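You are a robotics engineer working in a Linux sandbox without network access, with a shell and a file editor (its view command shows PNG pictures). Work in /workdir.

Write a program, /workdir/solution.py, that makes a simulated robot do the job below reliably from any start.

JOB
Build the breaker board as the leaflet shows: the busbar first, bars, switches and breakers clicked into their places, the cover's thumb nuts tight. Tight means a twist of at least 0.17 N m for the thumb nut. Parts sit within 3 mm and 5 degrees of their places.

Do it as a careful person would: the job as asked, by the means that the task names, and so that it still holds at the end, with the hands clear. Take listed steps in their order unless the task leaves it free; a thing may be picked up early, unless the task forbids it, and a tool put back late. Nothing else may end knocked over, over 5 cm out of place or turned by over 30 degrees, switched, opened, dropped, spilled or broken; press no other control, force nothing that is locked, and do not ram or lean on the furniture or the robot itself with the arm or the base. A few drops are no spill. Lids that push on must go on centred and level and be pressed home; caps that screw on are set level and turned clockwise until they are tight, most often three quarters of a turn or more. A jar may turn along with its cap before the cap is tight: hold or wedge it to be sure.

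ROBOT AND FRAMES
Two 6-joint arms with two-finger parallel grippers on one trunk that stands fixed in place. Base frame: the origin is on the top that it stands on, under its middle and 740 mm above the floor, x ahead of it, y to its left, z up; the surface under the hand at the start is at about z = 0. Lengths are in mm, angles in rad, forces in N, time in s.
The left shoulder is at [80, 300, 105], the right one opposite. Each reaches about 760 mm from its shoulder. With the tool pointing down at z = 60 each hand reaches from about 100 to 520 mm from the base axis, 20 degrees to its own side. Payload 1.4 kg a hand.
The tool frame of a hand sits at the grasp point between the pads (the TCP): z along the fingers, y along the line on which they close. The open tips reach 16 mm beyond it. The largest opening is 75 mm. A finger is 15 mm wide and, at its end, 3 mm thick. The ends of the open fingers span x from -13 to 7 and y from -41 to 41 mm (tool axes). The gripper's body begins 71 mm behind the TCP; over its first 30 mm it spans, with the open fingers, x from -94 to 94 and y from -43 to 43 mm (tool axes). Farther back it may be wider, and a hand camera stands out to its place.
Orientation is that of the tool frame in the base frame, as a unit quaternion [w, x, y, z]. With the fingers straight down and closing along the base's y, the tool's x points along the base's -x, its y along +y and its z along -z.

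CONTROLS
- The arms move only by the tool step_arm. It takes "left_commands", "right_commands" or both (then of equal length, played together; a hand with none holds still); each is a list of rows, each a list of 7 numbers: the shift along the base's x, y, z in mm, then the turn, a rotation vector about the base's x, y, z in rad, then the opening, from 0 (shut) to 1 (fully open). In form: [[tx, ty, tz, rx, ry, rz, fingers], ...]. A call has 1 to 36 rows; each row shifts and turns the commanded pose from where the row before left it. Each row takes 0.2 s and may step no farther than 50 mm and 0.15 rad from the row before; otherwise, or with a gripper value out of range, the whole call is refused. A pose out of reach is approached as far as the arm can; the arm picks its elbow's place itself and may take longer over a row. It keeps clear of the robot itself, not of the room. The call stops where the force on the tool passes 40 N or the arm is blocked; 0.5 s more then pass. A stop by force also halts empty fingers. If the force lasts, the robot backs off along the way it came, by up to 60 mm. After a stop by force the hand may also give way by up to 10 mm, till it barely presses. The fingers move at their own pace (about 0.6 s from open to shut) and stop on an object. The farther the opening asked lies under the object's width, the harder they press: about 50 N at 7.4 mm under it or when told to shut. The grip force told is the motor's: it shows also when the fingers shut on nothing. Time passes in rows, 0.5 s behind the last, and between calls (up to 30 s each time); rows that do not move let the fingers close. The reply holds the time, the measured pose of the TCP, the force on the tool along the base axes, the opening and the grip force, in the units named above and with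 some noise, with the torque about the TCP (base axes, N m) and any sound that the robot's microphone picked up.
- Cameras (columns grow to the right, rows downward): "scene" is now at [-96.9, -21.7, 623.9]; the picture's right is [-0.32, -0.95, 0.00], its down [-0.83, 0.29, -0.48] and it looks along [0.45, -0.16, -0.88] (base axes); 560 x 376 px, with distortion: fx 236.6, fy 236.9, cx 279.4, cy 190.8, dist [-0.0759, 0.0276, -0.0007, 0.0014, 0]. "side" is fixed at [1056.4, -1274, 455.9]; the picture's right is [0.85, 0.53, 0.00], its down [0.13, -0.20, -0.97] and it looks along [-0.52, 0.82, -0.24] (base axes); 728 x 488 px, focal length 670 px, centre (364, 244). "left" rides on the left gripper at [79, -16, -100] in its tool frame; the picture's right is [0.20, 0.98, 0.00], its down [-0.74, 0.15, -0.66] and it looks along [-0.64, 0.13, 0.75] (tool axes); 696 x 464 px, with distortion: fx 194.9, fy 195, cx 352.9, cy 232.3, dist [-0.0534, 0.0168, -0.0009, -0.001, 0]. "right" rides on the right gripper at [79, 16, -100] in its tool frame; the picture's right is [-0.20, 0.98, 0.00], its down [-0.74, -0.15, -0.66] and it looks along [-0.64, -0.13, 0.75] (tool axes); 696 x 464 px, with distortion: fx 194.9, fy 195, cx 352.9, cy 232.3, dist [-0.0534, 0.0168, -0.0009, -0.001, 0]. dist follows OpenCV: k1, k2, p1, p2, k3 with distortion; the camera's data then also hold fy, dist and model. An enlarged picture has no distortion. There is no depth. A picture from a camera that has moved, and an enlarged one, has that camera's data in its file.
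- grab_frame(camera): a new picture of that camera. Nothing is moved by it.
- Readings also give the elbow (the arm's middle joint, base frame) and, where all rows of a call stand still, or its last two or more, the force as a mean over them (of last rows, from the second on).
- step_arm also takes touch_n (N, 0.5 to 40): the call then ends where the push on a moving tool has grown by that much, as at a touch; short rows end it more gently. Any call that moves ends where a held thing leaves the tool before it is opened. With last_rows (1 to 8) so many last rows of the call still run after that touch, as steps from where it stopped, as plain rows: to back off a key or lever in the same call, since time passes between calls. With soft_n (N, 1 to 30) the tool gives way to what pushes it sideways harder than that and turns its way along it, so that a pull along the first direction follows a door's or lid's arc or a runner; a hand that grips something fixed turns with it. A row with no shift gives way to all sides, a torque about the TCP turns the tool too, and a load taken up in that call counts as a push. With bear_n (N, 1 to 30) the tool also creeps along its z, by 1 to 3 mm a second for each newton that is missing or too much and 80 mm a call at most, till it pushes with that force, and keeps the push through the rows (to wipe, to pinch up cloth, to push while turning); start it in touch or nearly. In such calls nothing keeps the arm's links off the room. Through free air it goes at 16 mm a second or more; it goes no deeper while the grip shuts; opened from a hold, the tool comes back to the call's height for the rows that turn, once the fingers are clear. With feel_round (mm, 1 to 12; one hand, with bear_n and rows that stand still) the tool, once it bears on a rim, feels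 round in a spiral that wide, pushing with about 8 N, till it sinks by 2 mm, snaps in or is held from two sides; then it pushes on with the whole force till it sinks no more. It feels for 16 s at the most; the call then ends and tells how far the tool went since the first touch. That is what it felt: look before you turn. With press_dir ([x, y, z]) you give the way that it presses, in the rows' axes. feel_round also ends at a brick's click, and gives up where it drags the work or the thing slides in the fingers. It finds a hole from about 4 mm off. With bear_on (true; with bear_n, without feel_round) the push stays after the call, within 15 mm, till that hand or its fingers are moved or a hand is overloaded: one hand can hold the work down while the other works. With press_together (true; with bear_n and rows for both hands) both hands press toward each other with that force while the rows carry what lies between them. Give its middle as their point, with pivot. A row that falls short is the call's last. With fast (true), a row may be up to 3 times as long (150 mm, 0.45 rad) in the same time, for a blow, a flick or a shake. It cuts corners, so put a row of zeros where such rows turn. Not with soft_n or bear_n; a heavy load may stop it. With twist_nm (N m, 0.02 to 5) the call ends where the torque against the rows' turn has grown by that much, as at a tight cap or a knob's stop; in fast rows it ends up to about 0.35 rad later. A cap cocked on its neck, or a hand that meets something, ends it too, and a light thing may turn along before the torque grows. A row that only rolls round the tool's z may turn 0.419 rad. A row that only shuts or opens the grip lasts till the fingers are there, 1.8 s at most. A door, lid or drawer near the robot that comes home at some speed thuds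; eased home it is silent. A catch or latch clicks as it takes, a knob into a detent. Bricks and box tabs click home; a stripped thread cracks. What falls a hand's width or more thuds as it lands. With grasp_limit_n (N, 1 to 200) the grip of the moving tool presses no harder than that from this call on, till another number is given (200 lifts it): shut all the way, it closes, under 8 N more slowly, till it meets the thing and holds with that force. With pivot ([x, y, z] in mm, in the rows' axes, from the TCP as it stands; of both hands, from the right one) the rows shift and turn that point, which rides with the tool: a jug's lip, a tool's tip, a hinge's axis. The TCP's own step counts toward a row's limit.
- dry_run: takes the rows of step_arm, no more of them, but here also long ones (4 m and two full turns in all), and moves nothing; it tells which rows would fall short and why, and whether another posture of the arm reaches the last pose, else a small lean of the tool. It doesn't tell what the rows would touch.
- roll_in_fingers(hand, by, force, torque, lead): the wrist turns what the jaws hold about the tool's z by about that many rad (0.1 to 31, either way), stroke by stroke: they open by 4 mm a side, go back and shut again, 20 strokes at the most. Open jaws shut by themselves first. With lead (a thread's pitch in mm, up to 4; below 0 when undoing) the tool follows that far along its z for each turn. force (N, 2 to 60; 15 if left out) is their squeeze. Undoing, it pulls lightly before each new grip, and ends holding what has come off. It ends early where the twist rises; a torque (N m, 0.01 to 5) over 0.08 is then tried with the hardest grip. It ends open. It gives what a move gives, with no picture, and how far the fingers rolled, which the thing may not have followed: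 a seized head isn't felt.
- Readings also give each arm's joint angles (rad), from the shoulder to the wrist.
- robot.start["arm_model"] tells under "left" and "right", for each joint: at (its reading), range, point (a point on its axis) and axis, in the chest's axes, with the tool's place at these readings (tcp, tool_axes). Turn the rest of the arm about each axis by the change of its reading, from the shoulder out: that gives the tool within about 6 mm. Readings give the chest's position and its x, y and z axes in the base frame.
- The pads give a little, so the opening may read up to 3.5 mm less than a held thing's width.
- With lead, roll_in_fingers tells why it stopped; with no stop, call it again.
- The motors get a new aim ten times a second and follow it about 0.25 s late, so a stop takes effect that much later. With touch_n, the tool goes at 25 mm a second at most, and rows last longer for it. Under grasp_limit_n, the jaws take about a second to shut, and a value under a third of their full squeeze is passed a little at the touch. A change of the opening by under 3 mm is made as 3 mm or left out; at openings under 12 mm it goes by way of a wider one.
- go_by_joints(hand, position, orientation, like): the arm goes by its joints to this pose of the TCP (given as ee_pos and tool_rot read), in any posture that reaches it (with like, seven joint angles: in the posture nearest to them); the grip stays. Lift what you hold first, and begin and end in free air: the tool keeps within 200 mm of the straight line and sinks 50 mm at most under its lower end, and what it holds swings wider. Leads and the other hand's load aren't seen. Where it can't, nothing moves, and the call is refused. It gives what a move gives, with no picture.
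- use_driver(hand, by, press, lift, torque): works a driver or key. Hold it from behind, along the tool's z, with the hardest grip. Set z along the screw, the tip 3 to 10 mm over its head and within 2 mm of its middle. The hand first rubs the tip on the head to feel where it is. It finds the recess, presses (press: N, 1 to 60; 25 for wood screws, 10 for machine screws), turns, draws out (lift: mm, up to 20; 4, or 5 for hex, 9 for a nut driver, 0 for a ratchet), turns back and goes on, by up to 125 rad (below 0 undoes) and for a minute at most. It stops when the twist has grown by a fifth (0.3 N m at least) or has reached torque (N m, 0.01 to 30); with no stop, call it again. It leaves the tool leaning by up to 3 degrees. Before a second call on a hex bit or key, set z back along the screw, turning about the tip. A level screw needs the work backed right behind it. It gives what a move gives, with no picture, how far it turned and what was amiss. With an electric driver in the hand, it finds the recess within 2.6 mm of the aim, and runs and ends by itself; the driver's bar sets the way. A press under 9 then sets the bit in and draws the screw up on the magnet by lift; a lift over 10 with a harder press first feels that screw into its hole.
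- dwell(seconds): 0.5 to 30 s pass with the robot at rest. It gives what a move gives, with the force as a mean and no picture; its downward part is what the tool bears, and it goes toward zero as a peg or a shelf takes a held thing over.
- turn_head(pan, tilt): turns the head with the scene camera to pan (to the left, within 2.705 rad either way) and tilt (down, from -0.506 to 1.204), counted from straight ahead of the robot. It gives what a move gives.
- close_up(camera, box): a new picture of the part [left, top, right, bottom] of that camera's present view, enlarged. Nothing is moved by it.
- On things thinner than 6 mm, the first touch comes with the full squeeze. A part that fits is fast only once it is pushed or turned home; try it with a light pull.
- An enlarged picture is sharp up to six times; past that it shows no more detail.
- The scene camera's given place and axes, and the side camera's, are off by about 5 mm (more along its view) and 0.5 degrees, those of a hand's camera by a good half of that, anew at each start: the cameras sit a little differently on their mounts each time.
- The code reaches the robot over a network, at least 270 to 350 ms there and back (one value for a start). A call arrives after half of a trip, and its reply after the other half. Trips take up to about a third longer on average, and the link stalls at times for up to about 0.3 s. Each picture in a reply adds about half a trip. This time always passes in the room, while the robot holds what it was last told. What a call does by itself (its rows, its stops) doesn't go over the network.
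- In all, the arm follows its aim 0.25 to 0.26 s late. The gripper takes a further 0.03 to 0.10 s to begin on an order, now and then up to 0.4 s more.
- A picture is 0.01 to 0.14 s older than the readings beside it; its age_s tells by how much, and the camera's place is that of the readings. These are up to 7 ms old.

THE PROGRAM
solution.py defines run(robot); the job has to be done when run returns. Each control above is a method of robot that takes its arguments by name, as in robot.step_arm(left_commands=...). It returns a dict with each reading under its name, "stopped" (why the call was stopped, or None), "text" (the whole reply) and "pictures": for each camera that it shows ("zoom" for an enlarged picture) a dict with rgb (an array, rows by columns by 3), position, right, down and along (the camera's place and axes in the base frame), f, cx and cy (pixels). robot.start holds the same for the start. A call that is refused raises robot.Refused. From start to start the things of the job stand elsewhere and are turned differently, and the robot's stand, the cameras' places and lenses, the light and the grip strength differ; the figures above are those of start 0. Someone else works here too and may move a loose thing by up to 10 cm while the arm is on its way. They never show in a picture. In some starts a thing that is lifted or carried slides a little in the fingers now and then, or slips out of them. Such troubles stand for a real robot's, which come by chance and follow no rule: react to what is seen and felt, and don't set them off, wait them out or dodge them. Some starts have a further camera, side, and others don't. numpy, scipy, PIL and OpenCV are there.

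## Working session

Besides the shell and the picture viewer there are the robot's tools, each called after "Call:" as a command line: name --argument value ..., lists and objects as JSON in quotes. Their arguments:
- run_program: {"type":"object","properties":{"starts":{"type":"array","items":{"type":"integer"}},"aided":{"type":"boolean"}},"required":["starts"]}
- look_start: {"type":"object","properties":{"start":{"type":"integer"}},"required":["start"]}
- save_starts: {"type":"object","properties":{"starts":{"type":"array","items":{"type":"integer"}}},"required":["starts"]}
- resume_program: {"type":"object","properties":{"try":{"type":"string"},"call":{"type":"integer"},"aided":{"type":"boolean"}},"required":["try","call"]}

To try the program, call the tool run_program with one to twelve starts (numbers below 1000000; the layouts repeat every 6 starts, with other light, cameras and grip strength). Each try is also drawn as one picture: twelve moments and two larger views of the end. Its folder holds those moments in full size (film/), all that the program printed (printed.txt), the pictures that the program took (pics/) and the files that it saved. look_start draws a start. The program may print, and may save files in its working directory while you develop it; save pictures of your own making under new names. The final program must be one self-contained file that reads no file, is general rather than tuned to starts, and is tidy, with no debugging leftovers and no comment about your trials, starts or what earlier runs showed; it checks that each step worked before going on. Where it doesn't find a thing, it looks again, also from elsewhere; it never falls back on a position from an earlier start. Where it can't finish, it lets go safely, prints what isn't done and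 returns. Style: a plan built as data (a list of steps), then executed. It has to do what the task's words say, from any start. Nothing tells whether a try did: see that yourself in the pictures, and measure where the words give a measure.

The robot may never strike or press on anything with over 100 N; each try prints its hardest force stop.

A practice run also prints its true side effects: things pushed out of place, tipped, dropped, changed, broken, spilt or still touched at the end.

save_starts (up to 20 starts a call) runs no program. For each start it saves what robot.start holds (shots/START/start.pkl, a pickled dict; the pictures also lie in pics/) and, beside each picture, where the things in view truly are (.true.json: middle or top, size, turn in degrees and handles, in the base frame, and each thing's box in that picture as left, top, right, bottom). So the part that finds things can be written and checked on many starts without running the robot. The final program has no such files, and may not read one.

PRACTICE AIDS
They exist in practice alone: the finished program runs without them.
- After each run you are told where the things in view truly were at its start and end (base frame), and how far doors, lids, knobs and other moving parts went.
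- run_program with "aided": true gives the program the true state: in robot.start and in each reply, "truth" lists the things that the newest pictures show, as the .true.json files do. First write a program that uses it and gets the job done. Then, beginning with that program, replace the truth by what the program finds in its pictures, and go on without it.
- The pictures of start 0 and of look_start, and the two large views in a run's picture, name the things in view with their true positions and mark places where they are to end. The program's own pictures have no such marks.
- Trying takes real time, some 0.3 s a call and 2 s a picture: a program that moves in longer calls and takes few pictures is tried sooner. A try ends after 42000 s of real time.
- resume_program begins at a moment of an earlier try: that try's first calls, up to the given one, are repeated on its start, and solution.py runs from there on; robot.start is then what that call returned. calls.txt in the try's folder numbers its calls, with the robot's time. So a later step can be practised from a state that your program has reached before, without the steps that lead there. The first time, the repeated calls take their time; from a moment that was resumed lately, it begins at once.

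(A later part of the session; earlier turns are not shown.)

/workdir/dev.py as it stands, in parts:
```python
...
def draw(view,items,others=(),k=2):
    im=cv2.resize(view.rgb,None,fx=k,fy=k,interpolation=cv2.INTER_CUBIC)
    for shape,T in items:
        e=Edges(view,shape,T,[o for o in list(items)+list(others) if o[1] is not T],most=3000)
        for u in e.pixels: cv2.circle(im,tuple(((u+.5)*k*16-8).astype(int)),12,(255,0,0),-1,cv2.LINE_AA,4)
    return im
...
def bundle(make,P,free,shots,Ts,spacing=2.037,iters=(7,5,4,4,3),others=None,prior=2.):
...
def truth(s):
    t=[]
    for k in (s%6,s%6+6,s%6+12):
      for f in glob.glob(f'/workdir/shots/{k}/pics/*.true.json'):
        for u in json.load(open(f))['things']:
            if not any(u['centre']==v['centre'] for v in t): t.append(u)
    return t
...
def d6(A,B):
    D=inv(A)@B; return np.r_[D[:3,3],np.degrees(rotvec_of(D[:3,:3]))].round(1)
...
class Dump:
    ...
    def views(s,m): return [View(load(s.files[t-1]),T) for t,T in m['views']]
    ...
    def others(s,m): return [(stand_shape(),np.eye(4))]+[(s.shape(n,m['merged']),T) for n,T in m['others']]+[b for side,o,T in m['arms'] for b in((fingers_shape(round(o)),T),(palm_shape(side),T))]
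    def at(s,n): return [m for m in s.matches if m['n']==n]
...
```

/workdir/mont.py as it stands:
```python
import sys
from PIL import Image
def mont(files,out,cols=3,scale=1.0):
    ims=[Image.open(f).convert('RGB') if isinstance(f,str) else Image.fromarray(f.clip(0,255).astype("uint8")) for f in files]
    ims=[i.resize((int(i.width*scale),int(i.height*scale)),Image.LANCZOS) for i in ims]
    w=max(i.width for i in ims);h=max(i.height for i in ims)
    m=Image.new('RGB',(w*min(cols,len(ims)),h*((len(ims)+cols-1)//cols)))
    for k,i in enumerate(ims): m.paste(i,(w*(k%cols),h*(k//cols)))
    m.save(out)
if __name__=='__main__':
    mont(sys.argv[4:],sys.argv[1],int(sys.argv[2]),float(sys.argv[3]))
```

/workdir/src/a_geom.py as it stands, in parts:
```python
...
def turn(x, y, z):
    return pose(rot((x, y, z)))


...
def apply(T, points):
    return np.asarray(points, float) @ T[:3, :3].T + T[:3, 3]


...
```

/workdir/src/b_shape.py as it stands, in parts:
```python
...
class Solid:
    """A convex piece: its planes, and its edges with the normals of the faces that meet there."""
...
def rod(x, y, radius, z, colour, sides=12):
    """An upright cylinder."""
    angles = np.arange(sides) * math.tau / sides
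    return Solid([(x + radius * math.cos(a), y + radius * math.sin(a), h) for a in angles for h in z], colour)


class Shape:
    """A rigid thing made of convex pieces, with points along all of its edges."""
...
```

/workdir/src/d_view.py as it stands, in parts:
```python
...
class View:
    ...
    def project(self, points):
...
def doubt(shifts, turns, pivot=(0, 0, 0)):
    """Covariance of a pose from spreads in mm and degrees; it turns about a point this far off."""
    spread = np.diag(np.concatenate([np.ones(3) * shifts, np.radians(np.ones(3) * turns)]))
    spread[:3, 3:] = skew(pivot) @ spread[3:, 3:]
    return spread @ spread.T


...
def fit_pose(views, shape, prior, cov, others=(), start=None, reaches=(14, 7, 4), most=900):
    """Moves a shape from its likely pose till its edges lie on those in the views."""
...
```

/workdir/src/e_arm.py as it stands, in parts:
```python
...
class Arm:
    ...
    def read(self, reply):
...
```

```bash
cd /workdir && cat src/i_job.py exp/harness.py mk exp/cfg.py dev.py show.py sub.py
```

```text
# ---------------------------------------------------------------- the job

Step = collections.namedtuple('Step', 'part place rise aside gates fasten')

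# place: on the board. rise, aside: where the part comes from. gates: heights over the place where it gets tight.
PLAN = [
    Step('busbar', (0, -36.4, 4), 40, 0, (10,), lay),
    Step('blue neutral bar', (-48, 64, 18), 30, 0, (4,), click),
    Step('green earth bar', (48, 64, 18), 30, 0, (4,), click),
    Step('black main switch', (-72, 0, 25.5), 32, 5, (4.7,), click),
    Step('orange safety switch', (-36, 0, 25.5), 32, 6, (4.7,), click),
    Step('red breaker', (-9, 0, 25.5), 32, 6, (4.7,), click),
    Step('yellow breaker', (9, 0, 25.5), 32, 6, (4.7,), click),
    Step('yellow breaker', (27, 0, 25.5), 32, 6, (4.7,), click),
    Step('blue breaker', (45, 0, 25.5), 32, 6, (4.7,), click),
    Step('blue breaker', (63, 0, 25.5), 32, 6, (4.7,), click),
    Step('green breaker', (81, 0, 25.5), 32, 4, (16.2, 4.7), click),
    Step('cover', (0, 0, 12.2), 100, 0, (18.5, 13.4, 9.8), rest),
    Step('thumb nut', (-102, -62, 76.2), 30, 0, (10.4,), screw),
    Step('thumb nut', (102, 62, 76.2), 30, 0, (10.4,), screw),
]
ATTEMPTS = 8


def choose(world, step):
    """The part to take next and its move: into its place if that goes well, else to a handier spot."""
    things = [t for t in world.loose if t.kind.name == step.part]
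    if not things:
        raise Trouble(f'no {step.part} is in sight')
    options = fittings(world, things[0], world.board.T @ shift(*step.place), step.rise)
    if not options:
        raise Trouble(f'the place of the {step.part} cannot be reached')
    moves = [(direct_move(world, t, options), t, True) for t in things]
    moves = [m for m in moves if m[0]]
    if not any(move.cost < options[0].cost + 5 or thing.shifted for move, thing, _ in moves):
        shifts = [(shifting_move(world, t, options[0]), t, False) for t in things]
        moves += [(move._replace(cost=move.cost + 2), thing, False) for move, thing, _ in shifts if move]
    if not moves:
        raise Trouble(f'the {step.part} cannot be grasped')
    return min(moves, key=lambda m: m[0].cost)


def carry_out(world, step):
    for _ in range(4):
        move, thing, direct = choose(world, step)
        log('MOVE', step.part, thing.T[:2, 3], describe(move), 'direct' if direct else move.end[:2, 3])  #DBG
        world.mishaps.append((move.arm.side, move.start @ move.grasp.T))
        pick(world, thing, move)
        world.mishaps[-1] = (move.arm.side, move.end @ move.grasp.T)
        if direct:
            install(world, move.arm, step, move.end)
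            check_seat(world, move.arm, thing, move.end)
            world.build_in(thing, step.place, thing.kind.name.endswith(('switch', 'breaker')))
        else:
            thing.shifted = True
            put_down(world, move.arm, move.end)
        world.mishaps.pop()
        if direct:
            return
    raise Trouble(f'the {step.part} cannot be brought within reach')


def recover(world):
    """Puts down what is held, takes both hands out of the way and looks over the table again."""
    for arm in world.arms:
        if np.abs(arm.q - arm.home).max() > 0.1:
            if not arm.held:
                arm.squeeze(max(arm.grip, arm.opening + 7))
            arm.slide(arm.lifted(arm.tool(), 25))
        if arm.held:
            hold = Option(0.0, arm, arm.grasp, None, None)
            put_down(world, arm, setting_down(world, arm.held, [hold]).end)
        park(world, arm)
    world.survey()


def execute(world, plan):
    for done, step in enumerate(plan):
        for _ in range(ATTEMPTS):
            try:
                checkpoint(step)  #DBG
                carry_out(world, step)
                break
            except Trouble as trouble:
                log('TROUBLE', trouble)  #DBG
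                recover(world)
        else:
            return plan[done:]
    return []


def prepare(world):
    for arm in world.arms:
        world.find_mount(arm)
    right = world.arms[0]
    right.play(right.lead(np.linspace(right.q, right.home, 12)[1:]))
    world.survey()
    option = fittings(world, Thing(KINDS['red breaker'], world.board.T, 0, 0), world.board.T @ shift(0, 0, 25), 40)[0]
    go(world, option.arm, moved(option.end @ option.grasp.T, 35 * UP))
    world.sight(option.arm, option.arm.snap(), world.board)


def run(robot):
    world = World(robot, [step.part for step in PLAN])
    prepare(world)
    execute(world, PLAN)


# ================================================================ dev harness
import pickle, copy, glob, traceback, time, os
np.set_printoptions(precision=1, suppress=True, linewidth=200)
SPY = None
def d6(A, B):
    D = inv(A) @ B; return np.r_[D[:3, 3], np.degrees(rotvec_of(D[:3, :3]))].round(1)
def log(*a):
    print(f'[{SPY.n}]', *a, file=SPY.file, flush=True)
    if a[0] in ('TROUBLE',):
        print(f'[{SPY.n}]', *a); SPY.troubles += 1
        if SPY.troubles >= MAX_TROUBLES: raise SystemExit
def describe(o):
    G = o.grasp.T; return f'{o.arm.side} cost {o.cost:.1f} tip {apply(G,(0,0,16)).round()} tilt {np.degrees(np.arccos(-G[2,2])):.0f} lean {np.degrees(o.grasp.lean):.0f} w {o.grasp.width:.0f}'
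def checkpoint(step): log('STEP', PLAN.index(step), step.part, f't={SPY.t:.0f}')
class Spy:
    def __init__(s, robot):
        s.r = robot; s.start = robot.start; s.Refused = robot.Refused; s.n = 0; s.w = None; s.states = {}; s.calls = []; s.matches = []; s.merged = []; s.t = 0; s.pics = 0; s.troubles = 0; s.seen = set()
        s.file = open('log.txt', 'w')
    def state(s):
        w = s.w; things = w.fixed + w.loose
        return copy.deepcopy(dict(arms=[{a: b for a, b in x.__dict__.items() if a not in ('robot', 'chain', 'held', 'grasp')} | {'graspv': x.grasp and x.grasp.__dict__} | {'heldi': things.index(x.held) if x.held in things else None} for x in w.arms],
            things=[{a: b for a, b in t.__dict__.items() if a not in ('kind', 'shape')} | {'name': t.kind.name, 'fixed': t in w.fixed} for t in things], merged=s.merged,
            rest={a: b for a, b in w.__dict__.items() if a not in ('robot', 'arms', 'stand', 'board', 'fixed', 'loose', 'elbow_room')}))
    def restore(s, saved, n):
        st = copy.deepcopy(saved['states'][n]); w = s.w; s.n = n; w.elbow_room = saved['elbow_room']; w.__dict__.update(st['rest']); things = []
        for d in st['things']:
            t = Thing(KINDS[d.pop('name')], d['T'], 1, 1); (w.fixed if d.pop('fixed') else w.loose).append(t); t.__dict__.update(d); things.append(t)
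        w.board = next((t for t in w.fixed if t.kind.name == 'board'), None); s.merged = st['merged']
        if s.merged: w.board.shape = Shape(w.board.shape.solids + [x.shifted(p) for name, p in s.merged for x in KINDS[name].shape.solids], 3.0)
        for a, d in zip(w.arms, st['arms']):
            i = d.pop('heldi'); g = d.pop('graspv', None); a.grasp = Grasp((0, 0, 0), 0, 0, 0, 0, 0); a.grasp.__dict__.update(g or {}); a.__dict__.update(d); a.held = None if i is None else things[i]
    def __getattr__(s, name):
        def f(**k):
            if s.w: s.states[s.n] = s.state()
            try: r = getattr(s.r, name)(**k)
            except s.r.Refused as e:
                log('REFUSED', name, e); raise
            s.n += 1; s.t = r.get('t', s.t)
            for p in r.get('pictures', {}).values(): s.pics += 1; p['tag'] = s.pics
            s.calls.append((s.n, name, k, {a: b for a, b in r.items() if a != 'pictures'}))
            for u in r.get('truth') or []:
                key = (u['name'], tuple(np.round(u['centre'])), round(u['yaw']))
                if key not in s.seen: s.seen.add(key); log('      truth', u['name'], u['centre'], u['yaw'], {k: v for k, v in u.items() if k not in ('name', 'centre', 'yaw', 'box', 'size', 'handles')} or '')
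            if r.get('stopped') or r.get('heard') or name in ('roll_in_fingers',):
                log('   !', name, r.get('stopped'), [l for l in r['text'].split('\n') if not l.startswith(('t:', 'left_', 'right_', 'chest', 'head', 'right joints', 'left joints', 'truth'))])
            return r
        return f
    def save(s):
        s.states[s.n] = s.state()
        pickle.dump(dict(states=s.states, calls=s.calls, matches=s.matches, elbow_room=s.w.elbow_room, start={k: v for k, v in s.start.items()}, pics=s.pics), open('dump.pkl', 'wb'))
_build_in, _match, _view_init = World.build_in, World.match, View.__init__
def build_in(w, thing, place, merge):
    if merge: SPY.merged.append((thing.kind.name, place))
    _build_in(w, thing, place, merge)
def match(w, views, thing, cov, *a, **k):
    prior = thing.T; fit = _match(w, views, thing, cov, *a, **k)
    SPY.matches.append(dict(n=SPY.n, name=thing.kind.name, views=[(v.tag, v.T) for v in views], prior=prior, cov=cov, fit=fit and (fit.T, fit.score), merged=list(SPY.merged),
        others=[(t.kind.name, t.T) for t in w.fixed + w.loose if t is not thing], arms=[(x.side, x.opening, x.tool()) for x in w.arms]))
    return fit
def view_init(v, picture, T=None): _view_init(v, picture, T); v.tag = picture.get('tag')
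World.build_in, World.match, View.__init__ = build_in, match, view_init
RESUME, MAX_TROUBLES = None, 3
def main(world):
    if not RESUME: prepare(world)
    left = execute(world, PLAN[len(PLAN) - sum(world.wanted.values()):])
    print('left', [s.part for s in left])
def run(robot):
    global SPY
    SPY = Spy(robot); t0 = time.time(); c0 = time.process_time()
    if RESUME:
        saved = pickle.load(open(glob.glob(f'/workdir/runs/{RESUME[0]}*/dump.pkl')[0], 'rb')); SPY.start = saved['start']
    SPY.w = w = World(SPY, [step.part for step in PLAN])
    if RESUME: SPY.restore(saved, RESUME[1])
    try: main(w)
    except SystemExit: pass
    except Exception: traceback.print_exc(); traceback.print_exc(file=SPY.file)
    SPY.save(); print(f'calls {SPY.n} pics {SPY.pics} sim {SPY.t:.0f}s real {time.time()-t0:.0f}s cpu {time.process_time()-c0:.0f}s built {len(PLAN)-sum(w.wanted.values())}')
#!/bin/bash
# ./mk [extra files]: dev build.  ./mk final: tidy build
cd /workdir; S="src/a_geom.py src/b_shape.py src/c_models.py src/cc_kinds.py src/d_view.py src/dd_find.py src/e_arm.py src/f_world.py src/g_plan.py src/h_hand.py src/i_job.py"
if [ "$1" = final ]; then cat $S | grep -v '#DBG' > solution.py; else cat $S exp/harness.py "$@" > solution.py; fi
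python3 -m py_compile solution.py
RESUME=('021',636); MAX_TROUBLES=3
exec(open('/workdir/src/a_geom.py').read())
import json,pickle,glob
from PIL import Image
from mont import mont
np.set_printoptions(precision=2,suppress=True,linewidth=170)
def load(f):
    f=f[:-4] if f.endswith('.png') else f
    c=json.load(open(f+'.json'))
    for k in('position','right','down','along','dist'):
        if k in c: c[k]=np.array(c[k],float)
    c['rgb']=np.array(Image.open(f+'.png').convert('RGB')); return c
def pic(run,n): return load(glob.glob(f'/workdir/runs/{run}/pics/{n:03d}_*.png')[0])
def campose(c): return pose(np.array([c['right'],c['down'],c['along']]).T,c['position'])
def back(c,u,z):
    d=c['along']+c['right']*(u[0]-c['cx'])/c['f']+c['down']*(u[1]-c['cy'])/c['f']
    return c['position']+d*(z-c['position'][2])/d[2]
def rectify(c,T,xr,yr,s=4,grid=10):
    X,Y=np.meshgrid(np.arange(xr[0],xr[1],1/s),np.arange(yr[1],yr[0],-1/s))
    P=apply(inv(campose(c))@T,np.stack([X,Y,0*X],-1))
    im=cv2.remap(c['rgb'],(c['f']*P[...,0]/P[...,2]+c['cx']-.5).astype('f4'),(c['f']*P[...,1]/P[...,2]+c['cy']-.5).astype('f4'),cv2.INTER_CUBIC)
    return im
def gridded(im,xr,yr,s=4,grid=10):
    im=im.copy()
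    for x in range(-(-xr[0]//grid)*grid,xr[1],grid):
        for y in range(-(-yr[0]//grid)*grid,yr[1],grid):
            cv2.circle(im,(int((x-xr[0])*s),int((yr[1]-y)*s)),1,(255,0,0),-1)
        if x%(2*grid)==0: cv2.putText(im,str(x),(int((x-xr[0])*s)-10,12),0,.4,(255,255,0))
    for y in range(-(-yr[0]//grid)*grid,yr[1],grid):
        if y%(2*grid)==0: cv2.putText(im,str(y),(0,int((yr[1]-y)*s)+4),0,.4,(255,255,0))
    return im
for f in('b_shape','d_view'): exec(open(f'/workdir/src/{f}.py').read())
def draw(view,items,others=(),k=2):
    im=cv2.resize(view.rgb,None,fx=k,fy=k,interpolation=cv2.INTER_CUBIC)
    for shape,T in items:
        e=Edges(view,shape,T,[o for o in list(items)+list(others) if o[1] is not T],most=3000)
        for u in e.pixels: cv2.circle(im,tuple(((u+.5)*k*16-8).astype(int)),12,(255,0,0),-1,cv2.LINE_AA,4)
    return im
def shot(run,n):
    fs=sorted(glob.glob(f'/workdir/runs/{run}/pics/*.png')); out=[]
    for f in fs:
        k=int(f.split('/')[-1][:3])
        if k==n: out.append(View(load(f)))
        elif k>n and out:
            if 'zoom' not in f: break
            v=View(load(f))
            if np.linalg.norm(v.T[:3,3]-out[0].T[:3,3])<1: v.T=out[0].T; out.append(v)
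    return out
def bundle(make,P,free,shots,Ts,spacing=2.037,iters=(7,5,4,4,3),others=None,prior=2.):
    P=dict(P); Ts=list(Ts); n=len(free)
    for reach in iters:
        S=Shape(make(P),spacing); Sd=[Shape(make({**P,k:P[k]+1e-4}),spacing) for k in free]
        A=np.eye(n)/prior**2; b=np.zeros(n); sc=[]
        for i,vs in enumerate(shots):
            oth=others[i] if others else ()
            f=fit_pose(vs,S,Ts[i],doubt(10,5),oth,reaches=(reach,),most=2500); T=Ts[i]=f.T; sc.append(f.score)
            H=np.zeros((6+n,6+n)); g=np.zeros(6+n)
            for v in vs:
                e=Edges(v,S,T,oth,2500)
                if len(e)<5: continue
                pl,me=e.candidates(reach); sig=np.hypot(.6,.2*e.scale*reach/3)
                like=me*np.exp(-.5*(pl/sig[:,None]/1.5)**2); sh=like/(like.sum(1,keepdims=True)+.1)
                eye=apply(inv(T),v.T[:3,3]); J=e.jacobian(T,T[:3,3])
                Jd=np.stack([(((s.outline(eye)[1][e.index]-e.local)@T[:3,:3].T)*J[:,:3]).sum(1)/1e-4 for s in Sd],1)
                J=np.hstack([J,Jd]); w=e.weight/sig**2*.3
                H+=J.T@(J*(w*sh.sum(1))[:,None]); g+=J.T@(w*(sh*pl).sum(1))
            K=np.linalg.inv(H[:6,:6]+np.linalg.inv(doubt(10,5)))
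            A+=H[6:,6:]-H[6:,:6]@K@H[:6,6:]; b+=g[6:]-H[6:,:6]@K@g[:6]
        d=np.linalg.solve(A,b)
        for k,x in zip(free,d): P[k]+=x
    sd=np.sqrt(np.diag(np.linalg.inv(A)))
    print(' '.join(f'{k}={P[k]:.2f}({s:.2f})' for k,s in zip(free,sd))); print('scores',np.array(sc))
    return P,Ts
def plot(series,w=500,h=350,title=''):
    im=np.full((h,w,3),255,np.uint8); X=np.concatenate([s[0] for s in series]);Y=np.concatenate([s[1] for s in series])
    x0,x1,y0,y1=X.min(),X.max()+1e-9,Y.min(),Y.max()+1e-9
    f=lambda x,y:(int(40+(x-x0)/(x1-x0)*(w-50)),int(h-20-(y-y0)/(y1-y0)*(h-35)))
    for k in range(5):
        x=x0+(x1-x0)*k/4;y=y0+(y1-y0)*k/4
        cv2.line(im,f(x,y0),f(x,y1),(220,)*3);cv2.line(im,f(x0,y),f(x1,y),(220,)*3)
        cv2.putText(im,f'{x:.3g}',(f(x,y0)[0]-15,h-5),0,.35,(0,0,0));cv2.putText(im,f'{y:.3g}',(0,f(x0,y)[1]),0,.35,(0,0,0))
    cv2.putText(im,title,(60,12),0,.45,(0,0,0))
    for s,c in zip(series,[(0,0,255),(255,0,0),(0,160,0),(200,120,0),(160,0,160),(0,160,160)]):
        p=[f(x,y) for x,y in zip(*s)]
        cv2.polylines(im,[np.array(p)],False,c,1)
        for u in p: cv2.circle(im,u,2,c,-1)
    return im
def logged(run):
    """(call number, views, state after the following non-picture call's start) for each hand picture of a Spy run"""
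    d=glob.glob(f'/workdir/runs/{run}*')[0]; L=pickle.load(open(d+'/log.pkl','rb')); S=pickle.load(open(d+'/states.pkl','rb'))
    fs=[f for f in sorted(glob.glob(d+'/pics/*.png')) if not f.split('/')[-1].startswith('000')]
    calls=[l for l in L if l[1] in('grab_frame','close_up')]; fs=fs[-len(calls):]; out=[]
    for (n,name,k,r),f in zip(calls,fs):
        if name=='grab_frame': out.append([n,k['camera'],[f]])
        elif out: out[-1][0]=n; out[-1][2].append(f)
    res=[]
    for n,cam,ff in out:
        if cam in('left','right'):
            st=S[n]; a=st['arms'][cam]; c=Chain.__new__(Chain); c.__dict__.update(a['chainvars']); e=a['errors']
            tool=moved(c.forward(a['q']+e[:6]),e[6:9]+e[9:12],e[12:])
            res.append(dict(n=n,files=ff,cam=tool@a['mount'],tool=tool,opening=a['opening'],held=None if a['heldi'] is None else st['things'][a['heldi']]['name'],T={t['name']:t['T'] for t in st['things']},side=cam))
    return res
def views_of(s): return [View(load(f),s['cam']) for f in s['files']]
for f in('c_models','cc_kinds','dd_find'): exec(open(f'/workdir/src/{f}.py').read())
def pano(s,run='015'):
    fs=sorted(glob.glob(f'/workdir/runs/{run}_start{s}/pics/*zoom.png'))[-9:]; return stitched([load(fs[k]) for k in (4,1,3,5,7,0,2,6,8)])
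def truth(s):
    t=[]
    for k in (s%6,s%6+6,s%6+12):
      for f in glob.glob(f'/workdir/shots/{k}/pics/*.true.json'):
        for u in json.load(open(f))['things']:
            if not any(u['centre']==v['centre'] for v in t): t.append(u)
    return t
def ground(v,u,z):
    d=v.T[:3,:3]@np.r_[(np.array(u)-v.centre)/v.focal,1]; return v.T[:3,3]+d*(z-v.T[2,3])/d[2]
def log(*a): print(*a)
def d6(A,B):
    D=inv(A)@B; return np.r_[D[:3,3],np.degrees(rotvec_of(D[:3,:3]))].round(1)
for f in('e_arm','f_world','g_plan'): exec(open(f'/workdir/src/{f}.py').read())
class Fake:
    def __init__(s,n): s.start=pickle.load(open(f'/workdir/shots/{n}/start.pkl','rb'))
for f in('h_hand','i_job'): exec(open(f'/workdir/src/{f}.py').read())
class Dump:
    def __init__(s,run):
        s.dir=glob.glob(f'/workdir/runs/{run}*')[0]; s.__dict__.update(pickle.load(open(s.dir+'/dump.pkl','rb')))
        s.files=[f for f in sorted(glob.glob(s.dir+'/pics/*.png'),key=lambda f:int(f.split('/')[-1].split('_')[0])) if not f.split('/')[-1].startswith('000_')][-s.pics:]
    def views(s,m): return [View(load(s.files[t-1]),T) for t,T in m['views']]
    def shape(s,name,merged):
        sh=KINDS[name].shape
        return Shape(sh.solids+[x.shifted(p) for n,p in merged for x in KINDS[n].shape.solids],3.0) if name=='board' and merged else sh
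    def others(s,m): return [(stand_shape(),np.eye(4))]+[(s.shape(n,m['merged']),T) for n,T in m['others']]+[b for side,o,T in m['arms'] for b in((fingers_shape(round(o)),T),(palm_shape(side),T))]
    def at(s,n): return [m for m in s.matches if m['n']==n]
    def overlay(s,n,which=None,k=1.0):
        ims=None
        for m in s.at(n):
            vs=s.views(m); T=m['fit'][0] if m['fit'] else m['prior']
            if ims is None: ims={t:cv2.resize(v.rgb,None,fx=k,fy=k,interpolation=cv2.INTER_CUBIC) for (t,_),v in zip(m['views'],vs)}
            for (t,_),v in zip(m['views'],vs):
                if t in ims:
                    for u in Edges(v,s.shape(m['name'],m['merged']),T,s.others(m),2500).pixels: cv2.circle(ims[t],tuple((((u+.5)*k-.5)*16).astype(int)),10,(0,255,255) if m['name']=='board' else (255,0,255),-1,cv2.LINE_AA,4)
        ims=list(ims.values()); return ims if which is None else [ims[i] for i in which]
    def world(s,n):
        class R: start=s.start
        w=World(R,[st.part for st in PLAN]); st=pickle.loads(pickle.dumps(s.states[n])); w.elbow_room=s.elbow_room; w.__dict__.update(st['rest']); things=[]
        for d in st['things']:
            t=Thing(KINDS[d.pop('name')],d['T'],1,1); (w.fixed if d.pop('fixed') else w.loose).append(t); t.__dict__.update(d); things.append(t)
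        w.board=next((t for t in w.fixed if t.kind.name=='board'),None); w.board.shape=s.shape('board',st['merged'])
        for a,d in zip(w.arms,st['arms']):
            i=d.pop('heldi'); a.__dict__.update(d); a.held=None if i is None else things[i]
        return w
exec(open('/workdir/dev.py').read())
import sys
# show.py run cols k n[:i,j] ...
D=Dump(sys.argv[1]); ims=[]
for a in sys.argv[4:]:
    n,_,w=a.partition(':'); ims+=D.overlay(int(n),[int(x) for x in w.split(',')] if w else None,float(sys.argv[3]))
mont(ims,'/workdir/pics/t.png',int(sys.argv[2]))
def sub(p,a,b,n=1):
    p='/workdir/src/'+p if '/' not in p else p
    s=open(p).read(); assert a in s,(p,a); open(p,'w').write(s.replace(a,b) if n==0 else s.replace(a,b,n))
def cut(p,a,b,new):
    """replace from the start of a up to the start of b (b=None: the end)"""
    p='/workdir/src/'+p if '/' not in p else p
    s=open(p).read(); i=s.index(a); j=len(s) if b is None else s.index(b,i+1); open(p,'w').write(s[:i]+new+s[j:])
```

```bash
cd /workdir && python3 show.py 022 3 0.75 987 992 995 1004 && ls runs/022_start18 runs/022_start18/film; python3 - <<'E'
exec(open('/workdir/dev.py').read())
D=Dump('022')
for n,name,k,r in D.calls:
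    if n in (648,649,650,989,990,991,1002):
        print(n,name,{a:(np.round(b,3).tolist() if 'commands' in a else b) for a,b in k.items()})
        print({a:b for a,b in r.items() if a.startswith('right')})
E
```

```text
runs/022_start18:
calls.txt
dump.pkl
film
film.png
log.txt
pics
printed.txt
solution.py

runs/022_start18/film:
00_870s.png
01_915s.png
02_965s.png
03_1069s.png
04_1082s.png
05_1144s.png
06_1205s.png
07_1269s.png
08_1336s.png
09_1483s.png
10_1561s.png
11_1562s.png
648 step_arm {'right_commands': [[0.0, 0.0, 0.0, 0.0, 0.0, 0.0, 0.0], [0.0, 0.0, 0.0, 0.0, 0.0, 0.0, 0.0], [0.0, 0.0, 0.0, 0.0, 0.0, 0.0, 0.0]]}
{'right_ee_pos': [332.5, 40.3, 66.0], 'right_tool_rot': [0.111, 0.078, 0.991, -0.01], 'right_wrist_force': [2.0, 1.5, 3.1], 'right_mean force': [1.28, 1.68, 2.51], 'right_torque': [-0.1, 0.02, 0.04], 'right_width': 44.3, 'right_finger_force': 49.7, 'right_joint angles': [0.885, 0.648, 0.0, 1.18, 1.203, 1.766, 1.031], 'right_elbow': [172.9, -161.1, 316.1], "right joints allow a turn about the tool's z of": [0.873, -3.142]}
649 step_arm {'right_commands': [[2.729, 3.336, 13.997, 0.013, -0.011, 0.0, 0.0], [-0.028, -0.035, 6.513, 0.0, -0.0, 0.0, 0.0], [-0.026, -0.032, 6.842, 0.001, -0.001, 0.0, 0.0], [-0.201, -0.246, -0.349, -0.012, 0.01, -0.0, 0.0], [0.0, 0.0, 0.0, 0.0, 0.0, 0.0, 0.0]]}
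{'right_ee_pos': [332.0, 38.6, 91.8], 'right_tool_rot': [0.112, 0.078, 0.991, -0.013], 'right_wrist_force': [0.2, 0.3, -0.2], 'right_torque': [-0.04, 0.01, 0.0], 'right_width': 5.9, 'right_finger_force': 49.9, 'right_joint angles': [0.885, 0.649, 0.0, 1.075, 1.311, 1.77, 1.031], 'right_elbow': [174.0, -161.1, 315.0], "right joints allow a turn about the tool's z of": [0.873, -3.142]}
650 step_arm {'right_commands': [[0.0, 0.0, 0.0, 0.0, 0.0, 0.0, 0.172], [0.0, 0.0, 0.0, 0.0, 0.0, 0.0, 0.172], [0.0, 0.0, 0.0, 0.0, 0.0, 0.0, 0.172]]}
{'right_ee_pos': [332.2, 38.5, 91.8], 'right_tool_rot': [0.112, 0.078, 0.991, -0.013], 'right_wrist_force': [0.7, 0.1, 0.0], 'right_mean force': [-0.18, -0.23, -0.32], 'right_torque': [-0.01, -0.01, 0.01], 'right_width': 13.0, 'right_finger_force': 0.2, 'right_joint angles': [0.883, 0.649, 0.0, 1.075, 1.311, 1.77, 1.031], 'right_elbow': [174.0, -161.1, 315.0], "right joints allow a turn about the tool's z of": [0.873, -3.142]}
989 step_arm {'right_commands': [[0.0, 0.0, 0.0, 0.0, 0.0, 0.0, 0.0], [0.0, 0.0, 0.0, 0.0, 0.0, 0.0, 0.0], [0.0, 0.0, 0.0, 0.0, 0.0, 0.0, 0.0]]}
{'right_ee_pos': [301.4, -282.9, 17.6], 'right_tool_rot': [0.019, 0.609, 0.793, -0.029], 'right_wrist_force': [0.4, 0.9, 4.1], 'right_mean force': [0.4, 0.42, 1.65], 'right_torque': [0.0, 0.04, -0.02], 'right_width': 23.6, 'right_finger_force': 49.8, 'right_joint angles': [-0.054, 0.023, 0.0, 2.234, 0.887, 1.641, 1.257], 'right_elbow': [85.9, -300.9, 369.0], "right joints allow a turn about the tool's z of": [0.698, -3.491]}
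990 step_arm {'right_commands': [[8.872, -0.514, 23.978, -0.003, -0.048, -0.0, 0.0], [-0.233, 0.014, 6.292, 0.0, 0.0, 0.0, 0.0], [-0.234, 0.014, 6.289, 0.0, 0.0, -0.0, 0.0], [-0.234, 0.014, 6.285, 0.0, 0.0, 0.0, 0.0], [0.0, 0.0, 0.0, 0.0, 0.0, 0.0, 0.0]]}
{'right_ee_pos': [303.6, -283.1, 46.7], 'right_tool_rot': [0.026, 0.609, 0.792, -0.025], 'right_wrist_force': [0.5, -0.7, -1.2], 'right_torque': [0.0, -0.01, -0.03], 'right_width': 23.6, 'right_finger_force': 50.0, 'right_joint angles': [-0.054, -0.026, 0.0, 2.157, 0.997, 1.641, 1.257], 'right_elbow': [73.0, -301.0, 369.2], "right joints allow a turn about the tool's z of": [0.698, -3.491]}
991 grab_frame {'camera': 'right'}
{}
1002 step_arm {'right_commands': [[1.98, -1.393, -10.283, -0.033, 0.034, 0.013, 0.0], [0.057, 0.029, -1.893, -0.003, 0.006, 0.0, 0.0], [0.045, 0.023, -1.893, -0.003, 0.006, -0.0, 0.0], [0.033, 0.017, -1.894, -0.003, 0.006, 0.0, 0.0], [0.021, 0.011, -1.894, -0.003, 0.006, 0.0, 0.0], [0.009, 0.005, -1.894, -0.003, 0.006, 0.0, 0.0], [-0.002, -0.001, -1.894, -0.003, 0.006, -0.0, 0.0], [-0.014, -0.007, -1.894, -0.003, 0.006, 0.0, 0.0], [-0.026, -0.013, -1.894, -0.003, 0.006, -0.0, 0.0], [0.0, 0.0, 0.0, 0.0, 0.0, 0.0, 0.0], [0.0, 0.0, 0.0, 0.0, 0.0, 0.0, 0.0]]}
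{'right_ee_pos': [292.5, -122.7, 106.3], 'right_tool_rot': [-0.049, 0.406, 0.912, -0.023], 'right_wrist_force': [-1.0, -0.5, -0.3], 'right_mean force': [-0.99, -0.52, -0.04], 'right_torque': [-0.02, 0.02, -0.01], 'right_width': 23.6, 'right_finger_force': 49.8, 'right_joint angles': [0.478, 0.195, 0.0, 1.703, 1.34, 1.524, 1.314], 'right_elbow': [122.9, -266.9, 363.9], "right joints allow a turn about the tool's z of": [0.698, -3.491]}
```

View /workdir/pics/t.png

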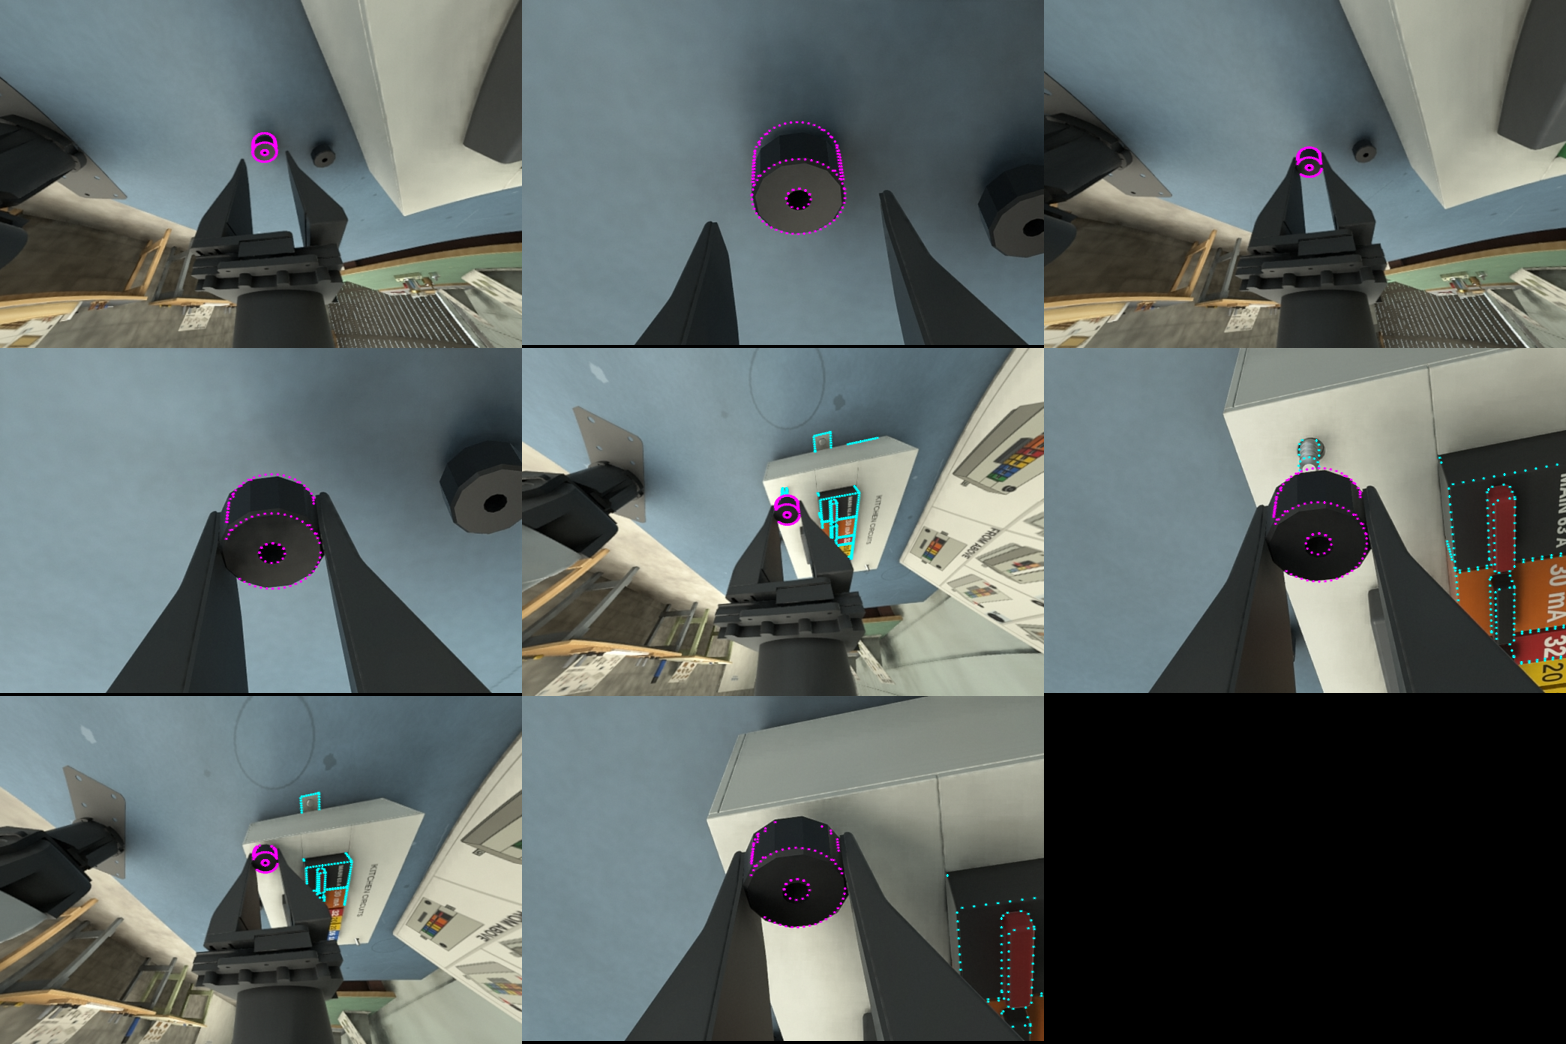

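```bash
cd /workdir && python3 - <<'E'
exec(open('/workdir/dev.py').read())
for s in range(6):
    for u in truth(s):
        if 'nut' in u['name'] and s<3: print(u)
D=Dump('022')
for n in (984,987,992,995,998,1001):
  for m in D.at(n):
    if m['name']!='thumb nut': continue
    vs=D.views(m); T0=m['prior']; 
    tool=[T for s,o,T in m['arms'] if s=='right'][0]
    if n>=992:
        T0=tool@D.states[990]['things'][D.states[990]['arms'][0]['heldi']]['in_hand']
    out=[]
    for r in (11.5,11.8,12.1,12.55):
      for h in (16,17,18):
        sh=Shape([rod(0, 0, r, (0, h), (55, 57, 62), 24), rod(0, 0, 3.4, (h, h+.05), (15, 15, 15))], 1.5)
        f=fit_pose(vs,sh,T0,doubt(5,2),D.others(m),reaches=(7,4,3,3))
        out.append((r,h,round(f.score,2),d6(T0,f.T)))
    print(n); [print('   ',*o) for o in out if o[1]==18 or n==992]
print(open('runs/022_start18/printed.txt').read()[-1500:])
E
python3 - <<'E'
exec(open('/workdir/dev.py').read())
D=Dump('022')
ims=[]
for n in (987,992,995):
    m=D.at(n)[-1]; v=D.views(m)[1]; c=v.project(apply(m['fit'][0],(0,0,9))).astype(int)
    im=v.rgb[c[1]-130:c[1]+110,c[0]-120:c[0]+120].astype(float); im=(255*(im/255)**0.55).astype(np.uint8)
    ims.append(cv2.resize(im,None,fx=2.1,fy=2.1,interpolation=cv2.INTER_CUBIC))
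mont(ims,'/workdir/pics/t.png',3)
E
```

```text
{'name': 'thumb nut', 'centre': [300.0, -280.0, 9.0], 'size': [25.0, 25.0, 18.0], 'yaw': -62.0, 'tilt': 0, 'foot_top_z': [0.0, 18.0], 'box': [304, 307, 317, 319]}
{'name': 'thumb nut', 'centre': [367.0, -284.0, 9.0], 'size': [25.0, 25.0, 18.0], 'yaw': -48.0, 'tilt': 0, 'foot_top_z': [0.0, 18.0], 'box': [331, 314, 344, 327]}
{'name': 'thumb nut', 'centre': [266.0, -270.0, 9.0], 'size': [25.0, 25.0, 18.0], 'yaw': -37.0, 'tilt': 0, 'foot_top_z': [0.0, 18.0], 'box': [305, 279, 320, 294]}
{'name': 'thumb nut', 'centre': [320.0, -323.0, 9.0], 'size': [25.0, 25.0, 18.0], 'yaw': -39.0, 'tilt': 0, 'foot_top_z': [0.0, 18.0], 'box': [323, 301, 338, 316]}
{'name': 'thumb nut', 'centre': [288.0, -248.0, 9.0], 'size': [25.0, 25.0, 18.0], 'yaw': -64.0, 'tilt': 0, 'foot_top_z': [0.0, 18.0]}
{'name': 'thumb nut', 'centre': [353.0, -311.0, 9.0], 'size': [25.0, 25.0, 18.0], 'yaw': -60.0, 'tilt': 0, 'foot_top_z': [0.0, 18.0], 'box': [428, 259, 442, 272]}
984
    11.5 18 0.61 [-0.4 -1.8 -1.4  1.3 -1.2 -0.6]
    11.8 18 0.62 [ 1.7 -2.3 -4.9  1.4 -1.  -0.5]
    12.1 18 0.63 [ 3.6 -2.7 -8.1  1.4 -0.6 -0.6]
    12.55 18 0.62 [  5.   -3.4 -11.1   0.7   0.9  -2.1]
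984
    11.5 18 0.62 [-1.5 -1.7  0.4 -0.8 -0.2 -0.2]
    11.8 18 0.64 [-0.6 -2.6 -1.3 -0.5  0.1 -0.2]
    12.1 18 0.65 [ 0.2 -3.2 -2.7 -0.1  0.5 -0.2]
    12.55 18 0.64 [ 0.9 -3.8 -4.3  0.6  1.  -0.1]
987
    11.5 18 0.49 [-0.6  0.7  1.7 -1.3  0.   0.8]
    11.8 18 0.59 [-3.9  1.7  4.6  0.2  3.7 -1. ]
    12.1 18 0.59 [-2.   1.3  2.   0.   3.8 -1.3]
    12.55 18 0.59 [ 0.6  0.8 -1.6 -0.3  3.8 -1.8]
992
    11.5 16 0.59 [ 2.4  0.1  0.6  0.7 -1.6 -0.2]
    11.5 17 0.56 [ 3.7 -0.3 -1.4 -0.  -2.3  0.6]
    11.5 18 0.54 [ 4.  -0.4 -2.8 -0.3 -2.5  0.9]
    11.8 16 0.63 [ 4.1 -0.1 -1.3  1.  -1.4 -0.7]
    11.8 17 0.59 [ 5.5 -0.6 -3.6  0.1 -2.2  0.9]
    11.8 18 0.55 [ 6.1 -0.8 -5.1 -0.3 -2.4  1. ]
    12.1 16 0.64 [ 6.  -0.4 -3.4  1.2 -1.2 -0.3]
    12.1 17 0.61 [ 7.4 -0.8 -5.7  0.4 -2.   0.4]
    12.1 18 0.56 [ 7.7 -0.8 -6.9  0.3 -2.4  0.7]
    12.55 16 0.63 [ 8.1 -0.9 -6.   1.3 -0.9 -1. ]
    12.55 17 0.55 [ 7.9 -1.3 -6.8  0.  -0.6 -0.1]
    12.55 18 0.54 [ 10.7  -1.4 -10.3   0.4  -2.2   0.1]
995
    11.5 18 0.46 [ 2.   0.2 -1.1  0.6 -0.9  1. ]
    11.8 18 0.5 [ 5.9 -0.7 -5.1 -0.1 -1.9  0.6]
    12.1 18 0.45 [ 6.3 -0.9 -5.9 -0.1 -0.9 -0.4]
    12.55 18 0.42 [ 2.6  0.  -2.7  1.6 -1.2  0.1]
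998
    11.5 18 0.51 [ 3.8 -0.5 -2.8 -0.3 -1.9  0.7]
    11.8 18 0.52 [ 5.6 -0.7 -4.8 -0.1 -1.8  0.9]
    12.1 18 0.53 [ 7.5 -1.  -6.9  0.1 -1.8  0.9]
    12.55 18 0.52 [ 7.5 -1.2 -7.5 -0.4 -0.4  0.5]
1001
    11.5 18 0.49 [ 3.9 -0.4 -2.9 -0.1 -2.   1. ]
    11.8 18 0.51 [ 5.9 -0.8 -5.1  0.  -2.   1. ]
    12.1 18 0.53 [ 8.1 -1.1 -7.5  0.2 -2.2  0.9]
    12.55 18 0.5 [ 6.9 -1.1 -7.  -0.   0.1  0.4]
[649] TROUBLE a part has slipped out of the fingers
calls 1004 pics 148 sim 1561s real 624s cpu 58s built 12
```

View /workdir/pics/t.png

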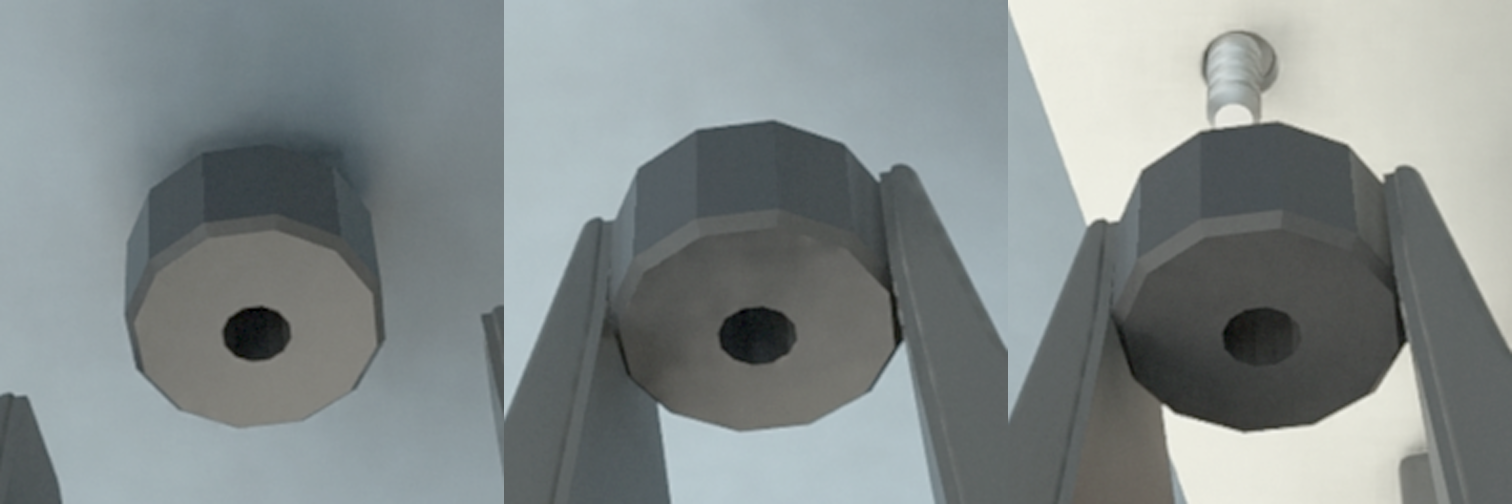

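```bash
cd /workdir && python3 - <<'E'
exec(open('/workdir/dev.py').read())
D=Dump('022')
ang=np.arange(12)*math.tau/12
def make(P):
    ring=lambda r,z:[(r*math.cos(a),r*math.sin(a),z) for a in ang]
    return [Solid(ring(12.5,P['b'])+ring(12.5,P['t']),(55,57,62)),Solid(ring(12.5,P['t'])+ring(P['rt'],P['h']),(75,75,78)),rod(0,0,P['hole'],(P['h'],P['h']+.05),(15,15,15))]
P=dict(b=0.5,t=17,rt=11.5,h=18,hole=3.2)
shots=[];Ts=[];oth=[];T0s=[]
for n in (984,987,992,995,998,1001):
    m=[m for m in D.at(n) if m['name']=='thumb nut'][0]
    vs=D.views(m); T0=m['prior']; tool=[T for s,o,T in m['arms'] if s=='right'][0]
    if n>=992: T0=tool@D.states[990]['things'][D.states[990]['arms'][0]['heldi']]['in_hand']
    sh=Shape(make(P),1.0)
    fs=[fit_pose(vs,sh,T0@turn(0,0,a),doubt(4,3),D.others(m),reaches=(7,4,3,3)) for a in np.radians((0,7.5,15,22.5))]
    f=max(fs,key=lambda f:f.score); print(n,[round(f.score,2) for f in fs],d6(T0,f.T))
    shots.append(vs[1:]);Ts.append(f.T);oth.append(D.others(m));T0s.append(T0)
P,Ts=bundle(make,P,['b','t','rt','hole'],shots,Ts,1.037,iters=(4,3,3,3),others=oth)
for T0,T in zip(T0s,Ts): print(d6(T0,T))
ims=[]
for i in (1,2,3):
    v=shots[i][0]; c=v.project(apply(Ts[i],(0,0,9))).astype(int)
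    v.rgb=(255*(v.rgb/255)**.55).astype(np.uint8)
    im=draw(v,[(Shape(make(P),1.0),Ts[i])],oth[i],3); ims.append(im[3*(c[1]-90):3*(c[1]+85),3*(c[0]-85):3*(c[0]+85)])
mont(ims,'/workdir/pics/t.png',3)
E
```

```text
984 [0.66, 0.68, 0.68, 0.63] [ 0.6 -2.9 -4.1  0.3  3.5  9.9]
987 [0.69, 0.7, 0.7, 0.65] [-0.6  1.   1.8 -0.9 -0.6  9.8]
992 [0.6, 0.61, 0.61, 0.59] [ 1.9  0.2 -0.6  0.2 -2.5 10.6]
995 [0.57, 0.6, 0.59, 0.53] [ 1.9  0.1 -0.6  0.3 -2.4 10.2]
998 [0.58, 0.61, 0.6, 0.6] [ 3.  -0.1 -1.6 -0.1 -3.1  9.3]
1001 [0.57, 0.6, 0.6, 0.59] [ 1.4  0.2 -0.2  0.7 -2.1 12.7]
b=1.67(0.21) t=17.09(0.06) rt=11.93(0.04) hole=3.29(0.04)
scores [0.66 0.73 0.63 0.58 0.58 0.58]
[-0.8 -2.7 -2.9  0.5  5.   9.1]
[-1.   1.1  2.  -0.5  0.2 10.7]
[ 1.2  0.4 -0.2  0.5 -1.7  9.6]
[ 1.5  0.2 -0.5  0.4 -1.8 10.5]
[ 1.8  0.1 -0.7  0.3 -2.  10.6]
[ 1.2  0.3 -0.3  0.6 -1.7 10. ]
```

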